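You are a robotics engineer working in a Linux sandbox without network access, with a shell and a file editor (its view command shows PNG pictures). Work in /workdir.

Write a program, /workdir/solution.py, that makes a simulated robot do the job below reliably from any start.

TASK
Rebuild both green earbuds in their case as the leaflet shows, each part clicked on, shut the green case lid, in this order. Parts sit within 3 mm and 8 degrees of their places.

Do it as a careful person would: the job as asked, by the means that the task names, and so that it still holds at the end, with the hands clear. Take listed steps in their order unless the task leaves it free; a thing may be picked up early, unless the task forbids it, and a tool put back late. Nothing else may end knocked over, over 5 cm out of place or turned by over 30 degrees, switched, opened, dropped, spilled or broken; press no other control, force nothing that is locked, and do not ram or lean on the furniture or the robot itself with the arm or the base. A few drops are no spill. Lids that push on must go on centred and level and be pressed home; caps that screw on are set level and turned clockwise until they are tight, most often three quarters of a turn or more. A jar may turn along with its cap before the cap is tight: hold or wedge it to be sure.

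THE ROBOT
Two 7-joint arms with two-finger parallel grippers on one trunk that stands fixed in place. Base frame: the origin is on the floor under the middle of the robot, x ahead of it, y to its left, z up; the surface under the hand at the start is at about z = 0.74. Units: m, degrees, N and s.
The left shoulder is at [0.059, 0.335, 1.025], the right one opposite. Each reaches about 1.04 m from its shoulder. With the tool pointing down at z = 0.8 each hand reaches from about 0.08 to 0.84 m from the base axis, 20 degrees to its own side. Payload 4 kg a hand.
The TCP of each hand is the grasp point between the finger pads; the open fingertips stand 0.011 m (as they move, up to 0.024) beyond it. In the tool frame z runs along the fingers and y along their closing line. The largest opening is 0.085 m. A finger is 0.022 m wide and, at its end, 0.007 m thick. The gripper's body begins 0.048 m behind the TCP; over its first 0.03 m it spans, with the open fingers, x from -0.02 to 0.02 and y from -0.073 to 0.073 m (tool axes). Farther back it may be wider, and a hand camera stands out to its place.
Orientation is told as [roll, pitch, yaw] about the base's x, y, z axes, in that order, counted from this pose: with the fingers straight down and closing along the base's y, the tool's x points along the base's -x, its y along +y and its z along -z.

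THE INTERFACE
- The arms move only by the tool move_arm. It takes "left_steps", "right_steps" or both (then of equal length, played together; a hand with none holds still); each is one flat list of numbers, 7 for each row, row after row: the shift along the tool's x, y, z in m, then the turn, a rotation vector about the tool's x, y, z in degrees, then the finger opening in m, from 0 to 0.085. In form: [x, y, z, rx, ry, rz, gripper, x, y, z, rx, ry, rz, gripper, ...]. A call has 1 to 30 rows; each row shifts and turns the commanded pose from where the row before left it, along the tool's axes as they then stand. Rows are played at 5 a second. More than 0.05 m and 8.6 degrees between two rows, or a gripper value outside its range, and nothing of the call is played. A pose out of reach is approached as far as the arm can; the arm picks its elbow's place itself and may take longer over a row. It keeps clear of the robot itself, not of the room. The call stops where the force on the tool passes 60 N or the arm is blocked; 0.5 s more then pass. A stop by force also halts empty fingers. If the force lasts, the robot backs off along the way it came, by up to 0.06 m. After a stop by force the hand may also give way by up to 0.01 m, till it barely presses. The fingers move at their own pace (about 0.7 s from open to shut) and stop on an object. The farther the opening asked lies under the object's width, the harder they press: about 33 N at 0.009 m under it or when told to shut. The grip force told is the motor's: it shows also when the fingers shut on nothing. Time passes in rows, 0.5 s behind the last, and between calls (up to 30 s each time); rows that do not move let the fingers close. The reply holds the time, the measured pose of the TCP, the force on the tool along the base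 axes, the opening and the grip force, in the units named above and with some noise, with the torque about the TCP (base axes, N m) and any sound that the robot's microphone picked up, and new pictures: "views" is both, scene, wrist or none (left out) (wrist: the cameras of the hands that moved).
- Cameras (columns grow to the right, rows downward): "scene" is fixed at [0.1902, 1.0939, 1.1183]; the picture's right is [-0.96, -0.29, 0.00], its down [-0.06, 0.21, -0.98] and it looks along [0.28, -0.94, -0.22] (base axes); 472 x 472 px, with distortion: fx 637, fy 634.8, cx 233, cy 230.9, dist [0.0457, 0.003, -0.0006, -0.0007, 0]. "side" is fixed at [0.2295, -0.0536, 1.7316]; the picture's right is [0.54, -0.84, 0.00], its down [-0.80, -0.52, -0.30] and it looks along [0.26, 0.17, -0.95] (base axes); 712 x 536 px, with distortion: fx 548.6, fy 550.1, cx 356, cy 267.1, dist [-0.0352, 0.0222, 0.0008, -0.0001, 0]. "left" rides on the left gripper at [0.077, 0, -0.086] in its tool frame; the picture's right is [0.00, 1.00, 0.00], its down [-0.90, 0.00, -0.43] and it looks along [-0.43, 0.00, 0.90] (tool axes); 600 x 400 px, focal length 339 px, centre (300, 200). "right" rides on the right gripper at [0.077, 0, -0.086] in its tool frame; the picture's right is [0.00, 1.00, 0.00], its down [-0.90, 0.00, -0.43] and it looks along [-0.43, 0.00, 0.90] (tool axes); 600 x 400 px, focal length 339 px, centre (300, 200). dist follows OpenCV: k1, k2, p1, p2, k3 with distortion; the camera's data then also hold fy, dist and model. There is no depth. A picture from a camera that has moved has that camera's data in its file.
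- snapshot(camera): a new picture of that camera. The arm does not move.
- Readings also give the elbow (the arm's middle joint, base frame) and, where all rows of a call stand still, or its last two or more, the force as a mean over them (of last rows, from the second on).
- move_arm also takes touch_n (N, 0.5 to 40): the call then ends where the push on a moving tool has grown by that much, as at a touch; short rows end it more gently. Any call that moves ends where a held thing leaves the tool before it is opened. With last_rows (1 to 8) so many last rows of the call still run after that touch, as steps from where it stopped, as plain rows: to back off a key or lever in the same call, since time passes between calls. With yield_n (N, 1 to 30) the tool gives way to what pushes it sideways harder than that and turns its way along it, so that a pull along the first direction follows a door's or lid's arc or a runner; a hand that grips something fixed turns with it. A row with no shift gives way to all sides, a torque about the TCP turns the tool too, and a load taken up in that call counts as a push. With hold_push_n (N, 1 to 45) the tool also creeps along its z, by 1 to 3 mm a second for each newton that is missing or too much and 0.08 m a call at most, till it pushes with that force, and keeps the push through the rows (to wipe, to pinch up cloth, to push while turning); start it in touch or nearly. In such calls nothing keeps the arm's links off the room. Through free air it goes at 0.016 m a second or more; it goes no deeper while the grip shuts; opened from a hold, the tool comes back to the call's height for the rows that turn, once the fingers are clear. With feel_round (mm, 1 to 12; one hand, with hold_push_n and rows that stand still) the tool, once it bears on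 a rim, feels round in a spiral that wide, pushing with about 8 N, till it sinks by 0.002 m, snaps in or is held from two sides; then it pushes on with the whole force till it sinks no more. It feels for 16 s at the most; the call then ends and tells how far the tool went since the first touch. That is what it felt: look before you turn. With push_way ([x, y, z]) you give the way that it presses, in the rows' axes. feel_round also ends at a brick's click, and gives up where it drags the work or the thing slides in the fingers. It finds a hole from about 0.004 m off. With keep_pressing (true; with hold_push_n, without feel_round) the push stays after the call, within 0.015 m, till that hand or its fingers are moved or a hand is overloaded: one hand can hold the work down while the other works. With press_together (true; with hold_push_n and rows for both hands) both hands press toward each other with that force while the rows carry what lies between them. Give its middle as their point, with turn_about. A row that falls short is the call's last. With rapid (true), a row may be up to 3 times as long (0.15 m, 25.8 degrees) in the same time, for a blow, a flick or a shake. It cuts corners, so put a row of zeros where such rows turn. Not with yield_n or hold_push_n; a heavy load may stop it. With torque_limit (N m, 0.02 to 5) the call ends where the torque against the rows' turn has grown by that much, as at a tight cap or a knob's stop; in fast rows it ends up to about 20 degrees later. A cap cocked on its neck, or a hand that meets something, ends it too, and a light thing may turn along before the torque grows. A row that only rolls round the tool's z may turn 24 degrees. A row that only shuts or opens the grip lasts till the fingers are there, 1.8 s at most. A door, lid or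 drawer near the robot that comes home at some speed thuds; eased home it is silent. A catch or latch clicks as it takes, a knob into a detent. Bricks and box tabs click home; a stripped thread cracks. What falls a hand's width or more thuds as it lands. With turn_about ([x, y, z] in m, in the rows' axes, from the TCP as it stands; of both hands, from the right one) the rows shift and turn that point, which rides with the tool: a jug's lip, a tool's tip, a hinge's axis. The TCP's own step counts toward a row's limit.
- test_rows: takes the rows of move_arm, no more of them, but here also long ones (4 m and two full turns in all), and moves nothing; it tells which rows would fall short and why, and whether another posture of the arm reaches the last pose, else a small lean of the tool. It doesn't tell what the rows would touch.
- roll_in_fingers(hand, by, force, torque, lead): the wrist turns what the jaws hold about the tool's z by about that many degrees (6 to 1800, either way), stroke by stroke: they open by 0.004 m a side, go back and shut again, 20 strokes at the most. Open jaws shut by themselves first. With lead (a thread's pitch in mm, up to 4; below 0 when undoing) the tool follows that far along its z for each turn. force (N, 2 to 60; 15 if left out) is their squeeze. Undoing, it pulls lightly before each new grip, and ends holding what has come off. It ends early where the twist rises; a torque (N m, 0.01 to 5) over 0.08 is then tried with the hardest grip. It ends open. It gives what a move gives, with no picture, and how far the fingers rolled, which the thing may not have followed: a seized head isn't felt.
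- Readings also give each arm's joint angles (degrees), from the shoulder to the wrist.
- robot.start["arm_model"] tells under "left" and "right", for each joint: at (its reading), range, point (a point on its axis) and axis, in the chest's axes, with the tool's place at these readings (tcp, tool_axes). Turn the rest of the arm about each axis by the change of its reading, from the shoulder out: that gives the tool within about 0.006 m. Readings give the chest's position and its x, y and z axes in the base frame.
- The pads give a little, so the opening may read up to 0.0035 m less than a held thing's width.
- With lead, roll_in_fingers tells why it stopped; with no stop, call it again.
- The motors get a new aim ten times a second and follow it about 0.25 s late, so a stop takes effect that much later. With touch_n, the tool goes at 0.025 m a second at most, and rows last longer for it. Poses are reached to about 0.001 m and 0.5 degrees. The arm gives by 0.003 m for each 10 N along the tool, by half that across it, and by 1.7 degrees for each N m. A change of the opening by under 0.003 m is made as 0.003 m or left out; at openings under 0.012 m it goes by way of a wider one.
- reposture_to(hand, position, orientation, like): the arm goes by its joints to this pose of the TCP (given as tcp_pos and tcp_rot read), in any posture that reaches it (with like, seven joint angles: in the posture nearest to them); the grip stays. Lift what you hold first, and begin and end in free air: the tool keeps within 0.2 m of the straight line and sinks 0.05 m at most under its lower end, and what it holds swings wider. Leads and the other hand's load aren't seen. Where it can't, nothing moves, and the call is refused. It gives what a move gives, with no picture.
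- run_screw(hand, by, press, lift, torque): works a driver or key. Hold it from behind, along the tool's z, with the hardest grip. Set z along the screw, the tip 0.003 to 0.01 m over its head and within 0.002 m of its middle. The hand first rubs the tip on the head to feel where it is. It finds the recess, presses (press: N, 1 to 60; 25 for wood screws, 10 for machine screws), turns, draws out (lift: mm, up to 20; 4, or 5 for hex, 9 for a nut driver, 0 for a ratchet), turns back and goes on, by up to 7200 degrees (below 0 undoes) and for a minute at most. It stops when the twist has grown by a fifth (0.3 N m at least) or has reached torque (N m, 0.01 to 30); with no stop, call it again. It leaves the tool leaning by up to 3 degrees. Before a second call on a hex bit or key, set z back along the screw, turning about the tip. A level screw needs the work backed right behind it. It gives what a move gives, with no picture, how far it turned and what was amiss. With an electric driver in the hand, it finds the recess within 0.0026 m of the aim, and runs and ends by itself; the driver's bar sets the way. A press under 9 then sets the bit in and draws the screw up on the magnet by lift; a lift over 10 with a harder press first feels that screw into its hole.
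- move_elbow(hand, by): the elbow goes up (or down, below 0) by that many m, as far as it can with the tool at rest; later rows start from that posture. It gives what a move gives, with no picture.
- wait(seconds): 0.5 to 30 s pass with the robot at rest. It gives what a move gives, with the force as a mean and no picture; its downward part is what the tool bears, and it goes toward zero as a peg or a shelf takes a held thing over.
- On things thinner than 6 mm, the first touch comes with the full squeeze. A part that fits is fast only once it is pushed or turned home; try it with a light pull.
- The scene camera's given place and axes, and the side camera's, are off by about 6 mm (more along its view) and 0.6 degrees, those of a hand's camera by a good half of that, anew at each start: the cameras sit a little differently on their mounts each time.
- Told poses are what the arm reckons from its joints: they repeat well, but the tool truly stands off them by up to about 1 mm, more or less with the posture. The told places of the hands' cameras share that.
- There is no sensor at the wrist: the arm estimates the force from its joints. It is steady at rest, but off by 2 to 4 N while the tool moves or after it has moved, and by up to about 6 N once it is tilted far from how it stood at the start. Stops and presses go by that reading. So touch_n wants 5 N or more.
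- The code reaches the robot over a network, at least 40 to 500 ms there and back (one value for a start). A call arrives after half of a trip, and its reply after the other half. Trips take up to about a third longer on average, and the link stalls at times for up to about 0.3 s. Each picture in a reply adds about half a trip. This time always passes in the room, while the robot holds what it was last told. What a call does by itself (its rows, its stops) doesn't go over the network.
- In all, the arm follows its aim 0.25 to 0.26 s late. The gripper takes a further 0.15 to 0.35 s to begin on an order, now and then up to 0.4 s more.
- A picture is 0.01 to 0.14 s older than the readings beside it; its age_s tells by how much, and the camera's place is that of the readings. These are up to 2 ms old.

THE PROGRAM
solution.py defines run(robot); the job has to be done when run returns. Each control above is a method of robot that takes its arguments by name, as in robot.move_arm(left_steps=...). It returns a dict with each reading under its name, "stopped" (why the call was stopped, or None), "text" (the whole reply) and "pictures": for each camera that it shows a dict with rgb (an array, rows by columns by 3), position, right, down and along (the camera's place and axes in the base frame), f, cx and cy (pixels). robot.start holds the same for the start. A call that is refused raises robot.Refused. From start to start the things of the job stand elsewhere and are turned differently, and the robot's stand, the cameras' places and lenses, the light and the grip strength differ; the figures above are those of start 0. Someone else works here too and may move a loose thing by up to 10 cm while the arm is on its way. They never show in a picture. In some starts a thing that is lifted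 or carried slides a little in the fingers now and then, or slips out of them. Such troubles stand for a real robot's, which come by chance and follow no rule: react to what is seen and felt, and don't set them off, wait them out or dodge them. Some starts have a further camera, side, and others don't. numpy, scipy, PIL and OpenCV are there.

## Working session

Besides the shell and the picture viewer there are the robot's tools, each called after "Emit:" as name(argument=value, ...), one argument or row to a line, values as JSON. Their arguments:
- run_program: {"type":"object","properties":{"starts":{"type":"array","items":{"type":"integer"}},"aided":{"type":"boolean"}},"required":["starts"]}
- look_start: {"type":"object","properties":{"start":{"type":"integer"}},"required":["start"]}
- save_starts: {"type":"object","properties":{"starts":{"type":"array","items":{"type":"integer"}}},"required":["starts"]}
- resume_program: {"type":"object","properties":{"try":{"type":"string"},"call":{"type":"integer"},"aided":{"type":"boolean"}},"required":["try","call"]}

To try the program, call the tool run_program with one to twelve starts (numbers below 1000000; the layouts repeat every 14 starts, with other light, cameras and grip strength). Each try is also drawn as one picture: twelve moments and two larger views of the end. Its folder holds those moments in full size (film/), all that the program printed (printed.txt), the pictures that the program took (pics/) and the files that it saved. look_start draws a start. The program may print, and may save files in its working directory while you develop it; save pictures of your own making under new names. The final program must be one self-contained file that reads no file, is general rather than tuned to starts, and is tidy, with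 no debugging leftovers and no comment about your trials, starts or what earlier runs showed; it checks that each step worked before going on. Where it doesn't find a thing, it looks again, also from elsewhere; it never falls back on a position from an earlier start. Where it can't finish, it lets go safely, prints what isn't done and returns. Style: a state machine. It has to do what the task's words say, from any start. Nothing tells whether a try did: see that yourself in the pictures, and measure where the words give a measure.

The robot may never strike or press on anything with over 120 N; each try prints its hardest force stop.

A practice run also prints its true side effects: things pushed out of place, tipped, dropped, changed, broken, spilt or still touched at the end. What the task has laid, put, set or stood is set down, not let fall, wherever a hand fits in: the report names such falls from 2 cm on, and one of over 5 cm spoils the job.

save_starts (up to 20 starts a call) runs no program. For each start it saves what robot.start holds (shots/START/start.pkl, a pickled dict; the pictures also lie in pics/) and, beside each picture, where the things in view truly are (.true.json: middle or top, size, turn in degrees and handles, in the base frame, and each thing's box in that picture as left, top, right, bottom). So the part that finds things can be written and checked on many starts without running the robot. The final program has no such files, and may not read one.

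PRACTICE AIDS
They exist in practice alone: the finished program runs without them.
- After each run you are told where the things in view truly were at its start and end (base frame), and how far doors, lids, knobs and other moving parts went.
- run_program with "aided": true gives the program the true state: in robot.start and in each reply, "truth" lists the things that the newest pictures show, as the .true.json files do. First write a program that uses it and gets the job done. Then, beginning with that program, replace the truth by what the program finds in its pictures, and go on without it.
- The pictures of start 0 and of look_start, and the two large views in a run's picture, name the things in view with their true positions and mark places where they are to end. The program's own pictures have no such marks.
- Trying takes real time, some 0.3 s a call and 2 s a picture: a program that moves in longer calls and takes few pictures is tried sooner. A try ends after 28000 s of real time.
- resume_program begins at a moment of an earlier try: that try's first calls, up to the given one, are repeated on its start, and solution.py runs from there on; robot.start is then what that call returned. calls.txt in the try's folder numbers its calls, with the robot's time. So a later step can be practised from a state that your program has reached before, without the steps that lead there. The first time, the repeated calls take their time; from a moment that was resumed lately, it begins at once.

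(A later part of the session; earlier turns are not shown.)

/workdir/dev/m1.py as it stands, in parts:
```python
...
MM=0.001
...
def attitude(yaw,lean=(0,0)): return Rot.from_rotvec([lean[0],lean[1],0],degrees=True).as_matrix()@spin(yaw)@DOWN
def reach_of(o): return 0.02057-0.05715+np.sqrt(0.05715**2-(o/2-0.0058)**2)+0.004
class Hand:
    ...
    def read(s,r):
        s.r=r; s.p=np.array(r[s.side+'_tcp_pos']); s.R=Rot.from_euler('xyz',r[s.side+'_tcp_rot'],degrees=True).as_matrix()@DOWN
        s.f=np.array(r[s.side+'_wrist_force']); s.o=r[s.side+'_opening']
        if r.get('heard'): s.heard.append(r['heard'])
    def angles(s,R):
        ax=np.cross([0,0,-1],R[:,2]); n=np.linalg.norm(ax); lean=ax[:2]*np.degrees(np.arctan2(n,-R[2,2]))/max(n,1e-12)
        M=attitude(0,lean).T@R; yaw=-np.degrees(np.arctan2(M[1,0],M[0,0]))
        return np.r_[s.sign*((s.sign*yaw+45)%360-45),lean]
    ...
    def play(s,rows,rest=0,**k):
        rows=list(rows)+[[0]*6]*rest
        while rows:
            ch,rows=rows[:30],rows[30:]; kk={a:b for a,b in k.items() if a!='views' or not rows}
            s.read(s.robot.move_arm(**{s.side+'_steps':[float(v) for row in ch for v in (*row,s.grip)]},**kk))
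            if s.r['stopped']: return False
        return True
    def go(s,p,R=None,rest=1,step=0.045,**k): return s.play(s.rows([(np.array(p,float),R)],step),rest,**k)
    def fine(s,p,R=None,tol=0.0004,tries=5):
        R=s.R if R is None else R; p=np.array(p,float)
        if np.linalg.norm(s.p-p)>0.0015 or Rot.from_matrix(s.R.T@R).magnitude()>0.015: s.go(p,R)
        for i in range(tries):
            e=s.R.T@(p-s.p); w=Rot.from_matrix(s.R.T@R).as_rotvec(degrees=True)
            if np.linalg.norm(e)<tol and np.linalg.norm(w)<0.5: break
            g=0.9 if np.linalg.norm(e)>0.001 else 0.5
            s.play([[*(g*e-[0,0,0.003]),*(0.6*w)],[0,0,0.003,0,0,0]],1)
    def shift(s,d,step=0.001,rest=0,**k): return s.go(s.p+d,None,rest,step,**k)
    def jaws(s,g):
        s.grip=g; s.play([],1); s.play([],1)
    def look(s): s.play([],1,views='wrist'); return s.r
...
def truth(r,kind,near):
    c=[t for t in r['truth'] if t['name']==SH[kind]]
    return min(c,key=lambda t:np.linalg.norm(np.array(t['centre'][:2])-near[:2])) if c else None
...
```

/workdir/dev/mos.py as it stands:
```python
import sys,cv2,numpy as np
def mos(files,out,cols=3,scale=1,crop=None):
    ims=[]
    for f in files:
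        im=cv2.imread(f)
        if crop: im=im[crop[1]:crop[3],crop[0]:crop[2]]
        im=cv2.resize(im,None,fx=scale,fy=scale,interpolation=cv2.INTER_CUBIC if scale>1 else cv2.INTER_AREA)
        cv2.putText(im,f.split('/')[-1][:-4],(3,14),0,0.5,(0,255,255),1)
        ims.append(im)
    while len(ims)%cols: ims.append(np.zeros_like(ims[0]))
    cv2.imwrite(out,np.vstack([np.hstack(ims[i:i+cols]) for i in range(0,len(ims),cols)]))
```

```bash
cd /workdir; cat runs/017_start{4,8}/log.txt | tr -s ' ' | sed 's/\. / /g;s/\.\]/]/g' | grep -v '^ touch\|^ grip\|^ pressed\|^ press '
```

```text
body c=[-101 -172 6] yaw=-18.0 tilt=0 z=[4 9] call 8.7
 held c=[ 8 -3 2] yaw=-18.0 tilt=1 z=[55 61] o 0.0096 13.5
 contact [ 0.1 0 11.5]
 hold [] 11.4/4 11.2/6 p=[11.3 13.5 35.8] f=[-0.2 0.1 6.3] o=9.6 
 left c=[ 2 14 11] yaw=180.0 tilt=0 z=[ 9 14] []
 push [] 13.2/2 13.1/6 13.0/8 12.9/10 12.7/18 12.6/22 12.6/23 12.5/26 p=[ 3 12.1 37.1] f=[-6.3 3.2 25.9] o=0.0 
 left c=[ 2 14 11] yaw=180.0 tilt=0 z=[ 9 14] []
batt c=[36 62 6] yaw=-105.0 tilt=0 z=[4 8] call 102.0
 held c=[ 1 1 -48] yaw=-105.0 tilt=0 z=[4 8] o 0.0039 0.0
board c=[-54 61 5] yaw=-70.0 tilt=0 z=[4 6] call 137.8
 held c=[ 1 -1 1] yaw=-70.0 tilt=2 z=[54 57] o 0.006 6.7
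 contact [ 0.3 -0.2 14.3]
 hold ['snap'] p=[18.1 13.3 40.6] f=[0.2 0 1.5] o=6.0 
 left c=[11 14 16] yaw=-179.0 tilt=0 z=[15 17] ['snap']
slid c=[ 10 155 7] yaw=-111.0 tilt=0 z=[4 9] call 187.6
 held c=[ 0 -1 3] yaw=-112.0 tilt=1 z=[55 61] o 0.0096 12.9
 contact [ 0.9 -0.1 16.2]
 hold [] 16.0/5 15.6/8 14.8/9 13.8/10 11.4/11 11.2/14 11.1/16 p=[13.7 12.8 35.7] f=[-0.5 1.2 15.5] o=9.6 
 left c=[12 15 18] yaw=-180.0 tilt=11 z=[13 23] []
 push [] 20.5/3 20.2/5 20.1/8 19.8/11 19.6/15 19.5/17 19.2/20 19.2/21 19.0/25 p=[12.2 12 43.6] f=[-3.8 2 24.6] o=0.0 
 left c=[12 14 16] yaw=180.0 tilt=0 z=[13 18] []
spk c=[-135 -29 3] yaw=140.0 tilt=0 z=[0 6] call 280.8
 held c=[0 0 3] yaw=142.0 tilt=1 z=[55 61] o 0.0123 17.8
 contact [ 0.2 -0.1 13.7]
 hold [] 13.6/3 13.6/7 p=[-11.1 12.9 38.2] f=[-1.7 -0.2 6.7] o=12.3 
 left c=[-11 13 16] yaw=145.0 tilt=0 z=[13 19] []
 push ['snap'] p=[-10.6 13 41.9] f=[0.1 0.3 2.1] o=0.0 
 left c=[-10 13 15] yaw=144.0 tilt=0 z=[12 18] ['snap']
dome c=[-63 19 11] yaw=70.0 tilt=0 z=[ 4 17] call 358.2
 held c=[-1 2 9] yaw=69.0 tilt=11 z=[55 72] o 0.0177 8.1
 contact [ 0.3 -0.5 12.2]
 hold [] 12.0/4 11.8/7 11.2/11 11.1/13 11.0/16 p=[-9.8 12.5 35.6] f=[-5 2.3 16.4] o=17.7 
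 left c=[-11 13 21] yaw=71.0 tilt=0 z=[14 27] []
 push [] 25.8/3 25.5/6 25.2/10 25.1/12 24.8/15 24.7/19 24.5/23 24.4/26 p=[-10.9 12 49 ] f=[-5.7 3.9 25.9] o=0.0 
 left c=[-10 14 21] yaw=72.0 tilt=0 z=[14 27] []
tip c=[-139 22 4] yaw=-80.0 tilt=0 z=[0 8] call 433.2
 held c=[-0 0 5] yaw=-77.0 tilt=9 z=[55 66] o 0.0093 7.6
 contact [-0.2 0.1 21.4]
 hold [] 20.6/4 20.3/7 20.1/9 19.9/13 19.6/16 p=[-9.6 12.5 44.2] f=[-2 1.9 16.1] o=11.7 
 left c=[-11 13 28] yaw=-73.0 tilt=0 z=[24 32] []
 push [] 31.1/5 30.9/8 29.6/11 p=[-11.3 12.9 54.2] f=[-0.7 -0.2 10.6] o=0.0 snap 
 left c=[-11 14 27] yaw=-74.0 tilt=0 z=[23 31] ['snap']
106 p=[76.7 0.1 78.1] f=[ 1.8 -0.3 -0.3] o=0.0 104.5 []
90 p=[64 -0.5 85.3] f=[ 0.3 0.2 -1 ] o=0.0 90.2 []
75 p=[50.8 0.6 90.4] f=[-0.4 0.1 0.5] o=0.0 75.8 []
60 p=[37.2 0.6 90.7] f=[ 0.5 0.6 -0.4] o=0.0 60.3 []
45 p=[22.9 0.1 87.5] f=[ 0.9 -1 -0.7] o=0.0 45.6 []
30 p=[11 -0.2 82 ] f=[ 1.2 -0.1 -0.6] o=0.0 31.7 []
20 p=[ 3.3 0.2 75.5] f=[0.9 0.1 1.1] o=0.0 21.1 []
10 p=[-2 -0.1 69.2] f=[ 0.6 -0.4 -0.9] o=0.0 -0.0 ['click']
5 p=[-5 0.2 64.1] f=[ 0.1 -0.2 -0.1] o=0.0 -0.0 ['click']
lid ['click'] p=[-4.8 0.2 59.1] f=[ 0.2 -0.2 1.3] o=0.0 
body c=[-75 -59 6] yaw=-30.0 tilt=0 z=[4 9] call 7.5
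 held c=[ 7 -4 3] yaw=-30.0 tilt=1 z=[55 62] o 0.0095 9.7
 contact [ 0.1 0.2 11.4]
 hold [] 11.3/4 11.1/8 p=[11.4 14 35.7] f=[-2.5 -2.1 7.8] o=9.5 
 left c=[ 2 14 11] yaw=180.0 tilt=0 z=[ 9 14] []
 push [] 13.1/4 13.0/8 12.9/10 12.8/17 12.5/20 12.4/17 12.4/24 p=[ 2.8 14 37 ] f=[-5.4 -3.5 24.2] o=0.0 
 left c=[ 2 14 11] yaw=180.0 tilt=0 z=[ 9 14] []
batt c=[-67 39 6] yaw=-69.0 tilt=0 z=[4 8] call 83.5
 held c=[-1 1 2] yaw=-69.0 tilt=1 z=[55 59] o 0.0059 4.9
 contact [ 0.4 0.4 12.5]
 hold [] 12.3/4 12.2/6 p=[12.4 14 36.8] f=[-1.3 -1 6.2] o=5.9 
 left c=[11 15 14] yaw=0.0 tilt=0 z=[12 16] []
 push ['snap'] p=[11.5 13.8 38.2] f=[-0.3 -0.2 1.5] o=0.0 
 left c=[11 15 13] yaw=0.0 tilt=0 z=[11 15] ['snap']
board c=[-39 59 5] yaw=-81.0 tilt=0 z=[4 6] call 132.6
 held c=[-0 1 2] yaw=-81.0 tilt=7 z=[54 57] o 0.0059 4.2
 contact [-0.2 0.4 12.6]
 hold ['snap'] p=[17.2 13.9 38.9] f=[-0.1 0.7 0.6] o=5.9 
 left c=[11 13 16] yaw=0.0 tilt=0 z=[15 17] ['snap']
slid c=[ 29 -153 7] yaw=-81.0 tilt=0 z=[4 9] call 171.2
 held c=[-0 -0 5] yaw=-81.0 tilt=12 z=[56 64] o 0.0104 10.5
 contact [ 0.1 -0.4 11.4]
 hold [] 11.2/4 11.1/8 10.9/11 10.9/15 p=[11 13.5 35.5] f=[-5 -2.6 14.7] o=10.1 
 left c=[11 13 16] yaw=0.0 tilt=0 z=[13 18] []
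 push [] 17.3/4 17.1/7 16.7/10 16.6/13 16.4/16 16.3/20 16.2/23 16.0/25 p=[12.5 15 40.6] f=[-4.1 -2.4 25.2] o=0.0 
 left c=[10 13 16] yaw=1.0 tilt=0 z=[13 18] []
spk c=[-154 -224 3] yaw=94.0 tilt=0 z=[0 6] call 241.0
 held c=[-0 -0 2] yaw=94.0 tilt=1 z=[55 61] o 0.0124 9.5
 contact [ 0 0.3 13.5]
 hold [] 13.4/4 13.3/7 p=[-10.8 13.9 37.9] f=[-1.2 -0.4 7.2] o=12.4 
 left c=[-11 13 16] yaw=95.0 tilt=0 z=[13 19] []
 push ['snap'] p=[-10.8 13.3 42.3] f=[-0.4 -0.1 1.3] o=0.0 
 left c=[-11 14 15] yaw=95.0 tilt=0 z=[12 18] ['snap']
dome c=[ 37 154 11] yaw=25.0 tilt=0 z=[ 4 17] call 298.1
 held c=[-1 -1 8] yaw=24.0 tilt=10 z=[55 72] o 0.018 7.0
 contact [-0.3 -0.1 12.1]
 hold [] 11.7/3 11.2/6 11.0/10 11.0/12 10.9/16 p=[-10.6 13.9 35.5] f=[-4.4 -3 15.8] o=18.0 
 left c=[-11 13 21] yaw=26.0 tilt=0 z=[14 27] []
 push [] 25.8/3 25.7/4 25.5/6 25.6/18 25.0/16 p=[-10 14.7 49.6] f=[-1.9 -2.3 15.7] o=0.0 pop, snap 
 left c=[-11 14 21] yaw=24.0 tilt=0 z=[14 27] ['pop, snap', 'snap']
tip c=[44 92 8] yaw=118.0 tilt=0 z=[ 4 12] call 364.8
 held c=[-1 0 4] yaw=117.0 tilt=0 z=[55 63] o 0.0088 7.0
 contact [ 0.3 0.8 21.2]
 hold [] 20.6/2 20.2/5 19.8/8 19.6/12 19.4/14 19.3/17 p=[-9.7 14.8 43.9] f=[-3.2 -1.8 17.1] o=12.4 
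 left c=[-10 14 28] yaw=108.0 tilt=0 z=[24 32] []
 push [] 30.9/4 30.4/7 29.5/10 p=[-11 14.3 54.1] f=[-2 -1 9.5] o=0.0 snap 
 left c=[-11 14 27] yaw=108.0 tilt=0 z=[23 31] ['snap']
106 p=[76.5 0.7 77.3] f=[ 1 -1.5 -0.2] o=0.0 104.1 []
90 p=[64 -0.2 85.6] f=[ 0.7 -0.6 0 ] o=0.0 90.1 []
75 p=[50.7 0.6 90 ] f=[ 1.1 -0.2 0.2] o=0.0 75.5 []
60 p=[37 -0.1 90.9] f=[ 0.9 -0.1 0.3] o=0.0 60.8 []
45 p=[23.2 -0.2 87.5] f=[0.2 0.1 0.4] o=0.0 45.7 []
30 p=[11 0 81.4] f=[0.3 0.5 0.8] o=0.0 30.8 []
20 p=[ 3.9 0 76.2] f=[0.3 0.7 1 ] o=0.0 21.5 []
10 p=[-2.9 0.6 68.3] f=[0.4 0.3 1.6] o=0.0 -0.0 ['click']
5 p=[-4.5 -0.4 65 ] f=[0.2 0.7 1.4] o=0.0 -0.0 ['click']
lid ['click'] p=[-4.2 0.2 59.1] f=[-0.2 0.2 2 ] o=0.0 
```

```bash
cd /workdir; cat > dev/e5.py <<'E'
PICK=dict(dome=(-63,19),slid=(10,155),tip=(-139,22),batt=(36,62))
TR=dict(dome=((28,0,17),(28,0,15),(28,1.5,16),(28,2.5,16),(28,2.5,14),(28,3.5,14)),slid=((18,0,8),(18,0,6),(18,1,8),(18,1.5,7)),tip=((22,0,10),(22,1,9),(22,2,8),(22,3,7)),batt=((13,0,4.7),(13,0.5,4.7),(13,1,4.7),(13,1.5,4.7)))
def run(robot):
    log=open('log.txt','w',buffering=1)
    def P(*a): print(*a,file=log)
    c0=np.array([0.558,0.08,0.74])
    L,Rr=Hand(robot,'left'),Hand(robot,'right'); L.c0=Rr.c0=c0
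    Rr.go([0.35,Rr.sign*0.45,1.0]); H=L; H.read(Rr.r); D=[]
    def T(kind):
        t=truth(H.look(),kind,H.p); o=H.R.T@(np.array(t['centre'])-H.p)*1000; return f"({o[0]:.0f},{o[1]:.0f},{reach_of(H.o)*1000-o[2]:.1f},T{t['tilt']},{H.o*1000:.1f}/{H.r['left_grip_force']:.0f})"
    for kind,trials in TR.items():
      near=c0+[*np.array(PICK[kind])*MM,0.008]
      H.grip=0.085; H.go([*H.p[:2],0.86]); R=attitude(0 if kind!='batt' else 75)@Rot.from_euler('y',-40,degrees=True).as_matrix()
      q=near-R@(np.array([0.077,0,-0.086])+0.10*np.array([-0.2,0,0.98])); H.go([*q[:2],0.86],R); H.go(q,R); H.look(); H.go([*q[:2],0.86],R)
      for op,lift,cmd in trials:
        H.grip=op*MM; H.go([*near[:2],0.82],attitude(0) if H.R[2,2]>-0.9 else None); t=truth(H.look(),kind,near); near=p=np.array(t['centre']); yaw=t['yaw']+180 if kind in('slid','batt') else 0
        foot=t['foot_top_z'][0]; tip=reach_of(op*MM); R=attitude(yaw)
        H.go([*p[:2],0.82],R); H.fine([*p[:2],foot+tip+0.003],R)
        H.shift([0,0,-0.012],touch_n=6); H.play([],1); z=H.p[2]
        if lift: H.fine([*p[:2],z+lift*MM+reach_of(cmd*MM)-tip],R,0.0003)
        z1=H.p[2]-reach_of(cmd*MM)+tip; H.jaws(cmd*MM); out=[T(kind)]
        H.shift([0,0,0.012],0.004); out.append(T(kind)); robot.wait(seconds=15); out.append(T(kind))
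        P(kind,lift,cmd,f'{(z-foot-tip)*1000:.1f} {(z1-z)*1000:.1f}',*out)
        H.shift([0,0,-0.02],touch_n=6); H.jaws(op*MM)
E
cat dev/m1.py dev/e5.py > solution.py
```

```text
(no output)
```

Emit:
run_program(
  starts=[4],
  aided=true,
)

```text
start 4: the program ran to its end; ended at 934 s after 422 calls; force stops 0; side effects: none; picture: runs/018_start4/film.png
truly, at the start (base frame, m): earbud body middle [0.661, -0.15, 0.742], turned 86.0 degrees; earbud body middle [0.457, -0.092, 0.746], turned -18.0 degrees; stick battery middle [0.594, 0.142, 0.746], turned -105.0 degrees; stem board middle [0.504, 0.141, 0.745], turned -70.0 degrees; stem lid middle [0.568, 0.235, 0.747], turned -111.0 degrees; earbud speaker middle [0.624, 0.139, 0.747], turned 4.0 degrees; earbud dome middle [0.495, 0.099, 0.751], turned 70.0 degrees; soft ear tip middle [0.455, 0.054, 0.748], turned -99.0 degrees; stick battery middle [0.539, 0.018, 0.748], turned -64.0 degrees; stem board middle [0.519, -0.024, 0.747], turned -102.0 degrees; stem lid middle [0.581, -0.043, 0.747], turned -99.0 degrees; earbud speaker middle [0.423, 0.051, 0.743], turned 140.0 degrees; earbud dome middle [0.47, 0.015, 0.751], turned 121.0 degrees; soft ear tip middle [0.419, 0.102, 0.744], turned -80.0 degrees; green case lid middle [0.611, 0.08, 0.777], turned to 106.0 degrees (shut 0.0, open 106.0); purple wide plug middle [0.531, -0.268, 0.744], turned -90.0 degrees
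truly, at the end (base frame, m): earbud body middle [0.661, -0.15, 0.742], turned 86.0 degrees; earbud body middle [0.457, -0.092, 0.746], turned -18.0 degrees; stick battery middle [0.595, 0.139, 0.746], turned -105.0 degrees; stem board middle [0.504, 0.141, 0.745], turned -70.0 degrees; stem lid middle [0.568, 0.236, 0.747], turned -110.0 degrees; earbud speaker middle [0.624, 0.139, 0.747], turned 4.0 degrees; earbud dome middle [0.495, 0.101, 0.751], turned 74.0 degrees; soft ear tip middle [0.455, 0.054, 0.748], turned -99.0 degrees; stick battery middle [0.539, 0.018, 0.748], turned -64.0 degrees; stem board middle [0.519, -0.024, 0.747], turned -102.0 degrees; stem lid middle [0.581, -0.043, 0.747], turned -99.0 degrees; earbud speaker middle [0.423, 0.051, 0.743], turned 140.0 degrees; earbud dome middle [0.47, 0.015, 0.751], turned 121.0 degrees; soft ear tip middle [0.417, 0.1, 0.744], turned -97.0 degrees; green case lid middle [0.611, 0.08, 0.777], turned to 106.0 degrees (shut 0.0, open 106.0); green earbud case middle [0.558, 0.08, 0.748], turned -90.0 degrees
truly, parts that move: green case lid turns from 0 (shut) to 106 (open) degrees: 106 at the start, 106 to 106 on the way, 106 at the end
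```

```bash
cd /workdir; cat runs/018_start4/log.txt; python3 -c "
import sys,glob; sys.path.insert(0,'dev')
from mos import mos
f=sorted(glob.glob('runs/018_start4/pics/*left.png')); print(len(f))
mos([f[i] for i in (1,26,43,60,3,4,16,20) if i<len(f)][:4],'v/a.png',4,4,(250,65,350,165))
mos([f[i] for i in (4,20,29,46) if i<len(f)],'v/b.png',4,4,(250,180,350,280))
import cv2,numpy as np
cv2.imwrite('v/a.png',np.vstack([cv2.imread('v/a.png'),cv2.imread('v/b.png')]))"
```

```text
dome 0 17 -0.1 -0.5 (-1,1,10.1,T15,17.7/3) (-1,1,10.1,T15,17.7/3) (-1,1,10.0,T15,17.7/3)
dome 0 15 -0.2 -0.6 (0,-1,9.2,T8,17.7/7) (-0,-0,8.5,T8,17.7/7) (-0,-0,8.5,T8,17.7/7)
dome 1.5 16 -0.3 1.4 (0,-1,6.9,T8,17.7/5) (0,0,7.0,T8,17.7/5) (0,0,7.0,T8,17.7/5)
dome 2.5 16 -0.1 2.4 (-0,-0,4.5,T0,17.1/3) (0,-0,3.9,T0,17.1/2) (-1,-0,3.8,T1,16.8/2)
dome 2.5 14 -0.3 2.0 (0,-0,4.9,T3,17.1/11) (1,-0,4.2,T3,17.1/11) (1,-0,4.2,T3,17.1/11)
dome 3.5 14 -0.4 3.5 (-0,-0,3.7,T0,16.5/6) (-0,1,2.8,T0,16.5/6) (-0,1,2.8,T0,16.5/7)
slid 0 8 -0.2 -0.1 (-0,-0,5.2,T8,9.9/25) (0,-0,4.4,T8,9.9/25) (0,-0,4.4,T8,9.9/25)
slid 0 6 -0.1 -0.0 (-1,0,4.1,T4,9.6/27) (-1,-0,3.6,T4,9.6/26) (-1,-0,3.7,T4,9.6/27)
slid 1 8 -0.3 1.5 (-1,-0,2.8,T1,9.6/6) (-1,0,2.3,T1,9.6/6) (-1,0,2.2,T1,9.6/6)
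slid 1.5 7 -0.2 2.2 (1,-0,-1.2,T0,6.9/1) (1,-1,-10.4,T0,6.9/0) (1,-1,-10.4,T0,6.9/0)
tip 0 10 -0.2 -0.2 (0,1,5.3,T8,10.5/3) (1,0,5.9,T8,10.5/3) (-0,0,5.8,T8,10.5/3)
tip 1 9 -0.2 0.6 (2,0,3.4,T10,9.6/5) (2,-0,3.7,T10,9.6/5) (2,-0,3.6,T10,9.6/5)
tip 2 8 -0.0 1.8 (0,0,3.4,T0,8.1/13) (-0,-0,3.4,T0,8.1/13) (-0,-0,3.4,T0,8.1/12)
tip 3 7 0.1 3.0 (0,0,-0.9,T1,7.5/1) (0,0,-0.6,T0,8.1/2) (0,0,-0.6,T0,7.5/1)
batt 0 4.7 0.1 0.1 (1,0,2.8,T4,6.0/7) (0,-0,3.2,T4,6.0/6) (0,-0,3.2,T4,6.0/6)
batt 0.5 4.7 -0.2 2.2 (1,-0,-0.5,T1,3.9/4) (-1,1,-5.7,T0,3.9/0) (-1,1,-5.6,T0,3.9/0)
batt 1 4.7 -0.2 1.0 (-1,-0,1.6,T1,6.0/7) (-1,0,1.4,T1,6.0/7) (-1,0,1.4,T1,6.0/7)
batt 1.5 4.7 -0.3 1.8 (0,1,-0.3,T34,3.9/0) (1,-0,-11.0,T0,3.9/0) (1,-0,-11.1,T0,3.9/0)
77
```

View /workdir/v/a.png

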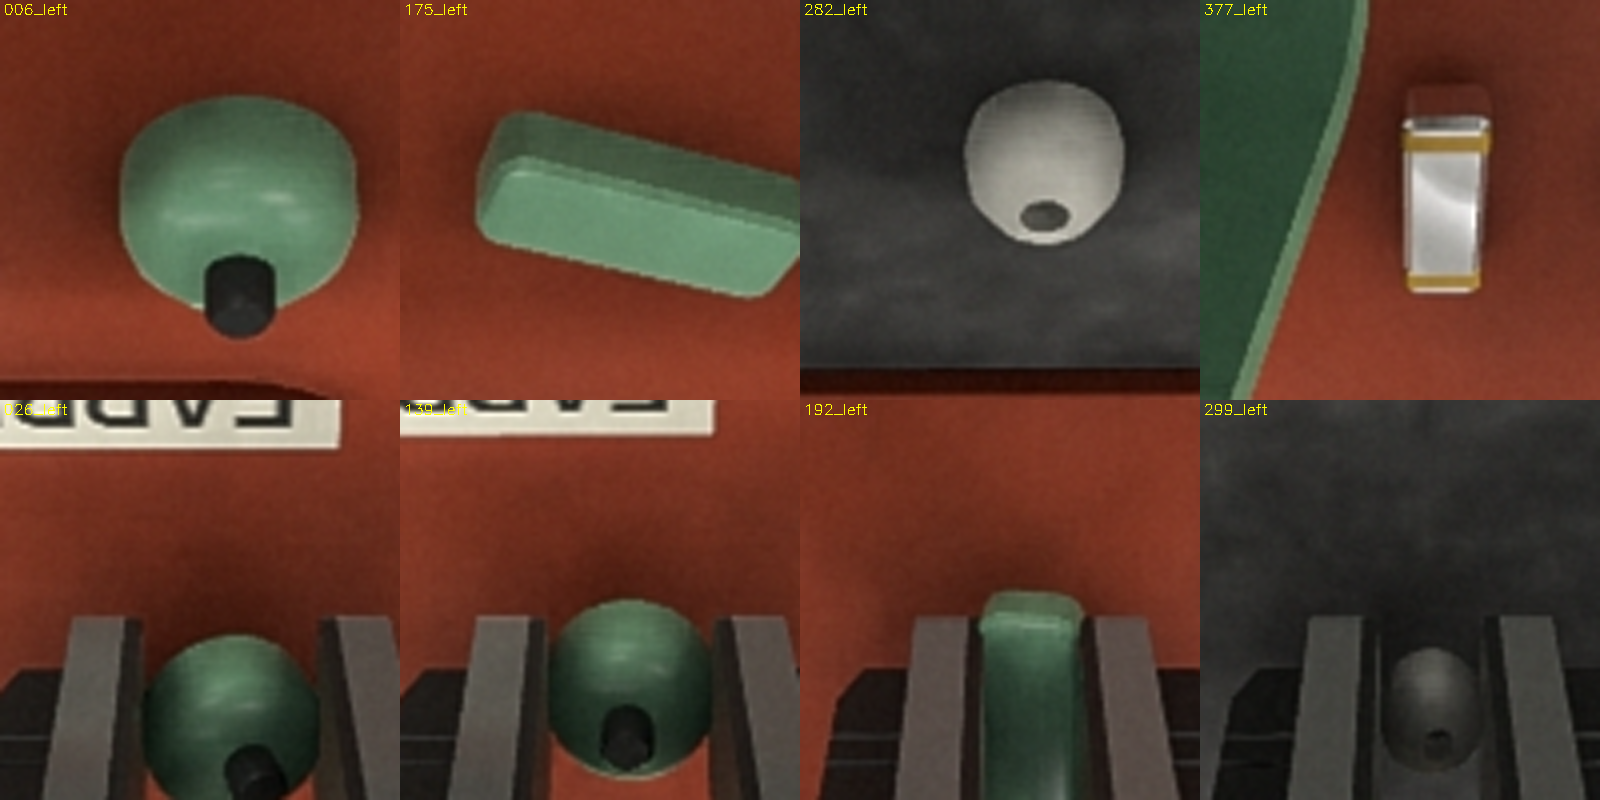

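```bash
cd /workdir; cat > dev/e2.py <<'E'
def run(robot):
    c0=np.array([0.558,0.08,0.74])
    L,Rr=Hand(robot,'left'),Hand(robot,'right'); L.c0=Rr.c0=c0
    Rr.go([0.35,-0.45,1.0]); H=L; H.read(Rr.r)
    log=open('log.txt','w'); rng=np.random.default_rng(0); H.grip=0.02
    p=c0+[-0.08,0.05,0.06]; R=attitude(60); H.go(p,R,2); H.play([[0,0,-.01,0,0,0],[0,0,.01,0,0,0]],2); p=H.p
    z=lambda d:[0,0,d*MM,0,0,0]
    def stat(tag,rows,rest=1,**k):
        out=[]
        for i in range(12):
            a=rng.uniform(-.003,.003,2)
            H.play([[*a,-0.002,0,0,0],[*-a,0.002,0,0,0]]+rows,rest,**k); out.append(np.r_[(H.p-p)*1000,H.angles(H.R)-H.angles(R)])
        print(tag,np.mean(out,0).round(2),np.std(out,0).round(2),np.abs(out-np.mean(out,0)).max(0)[:3].round(1),file=log)
    stat('3',[z(-3),z(3)]); stat('3 rest4',[z(-3),z(3)],4); stat('3 pause',[z(-3),z(0),z(0),z(3)],2); stat('up3',[z(3),z(0),z(0),z(-3)],2)
    stat('2.2 pause',[z(-2.2),z(0),z(0),z(2.2)],2); stat('6 pause',[z(-6),z(0),z(0),z(6)],2); stat('1.1x3',[z(-3.3),z(0),z(1.1),z(1.1),z(1.1)],2)
    stat('0.25x12',[z(-3)]+[z(.25)]*12,2); stat('touch',[z(-3),z(0),z(0),z(3)],2,touch_n=20); stat('yield',[z(-3),z(0),z(0),z(3)],2,yield_n=25)
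    out=[]
    for i in range(12):
        q=p+rng.uniform(-.001,.001,3)*(3 if i%2 else 1)
        try: H.read(robot.reposture_to(hand='left',position=list(map(float,q)),orientation=[0,0,60],like=H.r['left_joint angles']))
        except robot.Refused as e: print(e,file=log); break
        print(np.round((H.p-q)*1000,1),np.round(H.angles(H.R)-H.angles(R),1),H.r['time'],file=log)
E
cat dev/m1.py dev/e2.py > solution.py
```

```text
(no output)
```

Emit:
run_program(
  starts=[4],
  aided=true,
)

```text
start 4: the program ran to its end; ended at 336 s after 135 calls; force stops 0; side effects: none; picture: runs/019_start4/film.png
truly, at the start (base frame, m): earbud body middle [0.661, -0.15, 0.742], turned 86.0 degrees; earbud body middle [0.457, -0.092, 0.746], turned -18.0 degrees; stick battery middle [0.594, 0.142, 0.746], turned -105.0 degrees; stem board middle [0.504, 0.141, 0.745], turned -70.0 degrees; stem lid middle [0.568, 0.235, 0.747], turned -111.0 degrees; earbud speaker middle [0.624, 0.139, 0.747], turned 4.0 degrees; earbud dome middle [0.495, 0.099, 0.751], turned 70.0 degrees; soft ear tip middle [0.455, 0.054, 0.748], turned -99.0 degrees; stick battery middle [0.539, 0.018, 0.748], turned -64.0 degrees; stem board middle [0.519, -0.024, 0.747], turned -102.0 degrees; stem lid middle [0.581, -0.043, 0.747], turned -99.0 degrees; earbud speaker middle [0.423, 0.051, 0.743], turned 140.0 degrees; earbud dome middle [0.47, 0.015, 0.751], turned 121.0 degrees; soft ear tip middle [0.419, 0.102, 0.744], turned -80.0 degrees; green case lid middle [0.611, 0.08, 0.777], turned to 106.0 degrees (shut 0.0, open 106.0); purple wide plug middle [0.531, -0.268, 0.744], turned -90.0 degrees
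truly, at the end (base frame, m): earbud body middle [0.661, -0.15, 0.742], turned 86.0 degrees; earbud body middle [0.457, -0.092, 0.746], turned -18.0 degrees; stick battery middle [0.594, 0.142, 0.746], turned -105.0 degrees; stem board middle [0.504, 0.141, 0.745], turned -70.0 degrees; stem lid middle [0.568, 0.235, 0.747], turned -111.0 degrees; earbud speaker middle [0.624, 0.139, 0.747], turned 4.0 degrees; earbud dome middle [0.495, 0.099, 0.751], turned 70.0 degrees; soft ear tip middle [0.455, 0.054, 0.748], turned -99.0 degrees; stick battery middle [0.539, 0.018, 0.748], turned -64.0 degrees; stem board middle [0.519, -0.024, 0.747], turned -102.0 degrees; stem lid middle [0.581, -0.043, 0.747], turned -99.0 degrees; earbud speaker middle [0.423, 0.051, 0.743], turned 140.0 degrees; earbud dome middle [0.47, 0.015, 0.751], turned 121.0 degrees; soft ear tip middle [0.419, 0.102, 0.744], turned -80.0 degrees; green case lid middle [0.611, 0.08, 0.777], turned to 106.0 degrees (shut 0.0, open 106.0); green earbud case middle [0.558, 0.08, 0.748], turned -90.0 degrees
truly, parts that move: green case lid turns from 0 (shut) to 106 (open) degrees: 106 at the start, 106 to 106 on the way, 106 at the end
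```

```bash
cd /workdir; cat runs/019_start4/log.txt | tr -s ' '
```

```text
3 [ 0.02 -0.03 -0.17 -0.1 0.13 -0.17] [0.23 0.23 0.26 0. 0.02 0.03] [0.5 0.4 0.5]
3 rest4 [-0.14 0.26 -0.12 -0.1 0.12 -0.19] [0.16 0.13 0.19 0. 0. 0. ] [0.3 0.3 0.3]
3 pause [ 0.09 -0.02 -0.46 -0.1 0.13 -0.18] [0.33 0.24 0.17 0. 0.01 0.02] [0.6 0.5 0.3]
up3 [-0.03 -0.03 -0.36 -0.1 0.12 -0.19] [0.16 0.3 0.2 0. 0. 0. ] [0.3 0.6 0.4]
2.2 pause [-0.08 0.21 -0.27 -0.1 0.13 -0.18] [0.2 0.24 0.29 0. 0.01 0.02] [0.3 0.6 0.6]
6 pause [-0.03 0.19 -0.12 -0.1 0.13 -0.18] [0.12 0.14 0.23 0. 0.01 0.02] [0.2 0.3 0.5]
1.1x3 [-0.02 0.07 -0.3 -0.1 0.14 -0.17] [0.24 0.15 0.23 0. 0.02 0.04] [0.5 0.4 0.4]
0.25x12 [-0.07 0.14 3.8 -0.1 0.13 -0.18] [0.31 0.22 1.94 0. 0.01 0.02] [0.8 0.5 3.4]
touch [-0.26 0.18 6.83 -0.1 0.14 -0.15] [0.08 0.22 0.19 0. 0.02 0.04] [0.1 0.4 0.4]
yield [-0.08 0.1 6.98 -0.1 0.16 -0.13] [0.25 0.21 0.29 0. 0.02 0.04] [0.5 0.5 0.5]
[ 0. -0.5 0.3] [-0.1 0.1 -0.2] 323.2
[-0.2 0. 0.2] [-0.1 0.1 -0.2] 324.3
[-0.3 -0.2 0.4] [-0.1 0.2 -0.1] 325.4
[-0.1 0. 0.1] [-0.1 0.2 -0.1] 326.5
[ 0.4 -0.1 0.3] [-0.1 0.1 -0.2] 327.7
[ 0.5 0.2 -0.1] [-0.1 0.1 -0.2] 328.8
[ 0.3 -0.1 0.1] [-0.1 0.1 -0.2] 329.9
[-0.2 0. 0. ] [-0.1 0.2 -0.1] 331.0
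[-0.1 -0.2 -0.3] [-0.1 0.1 -0.2] 332.1
[-0.4 0.1 -0.3] [-0.1 0.2 -0.1] 333.2
[-0.1 0.4 0.3] [-0.1 0.1 -0.2] 334.3
[-0.1 0.1 0.2] [-0.1 0.2 -0.1] 335.4
```

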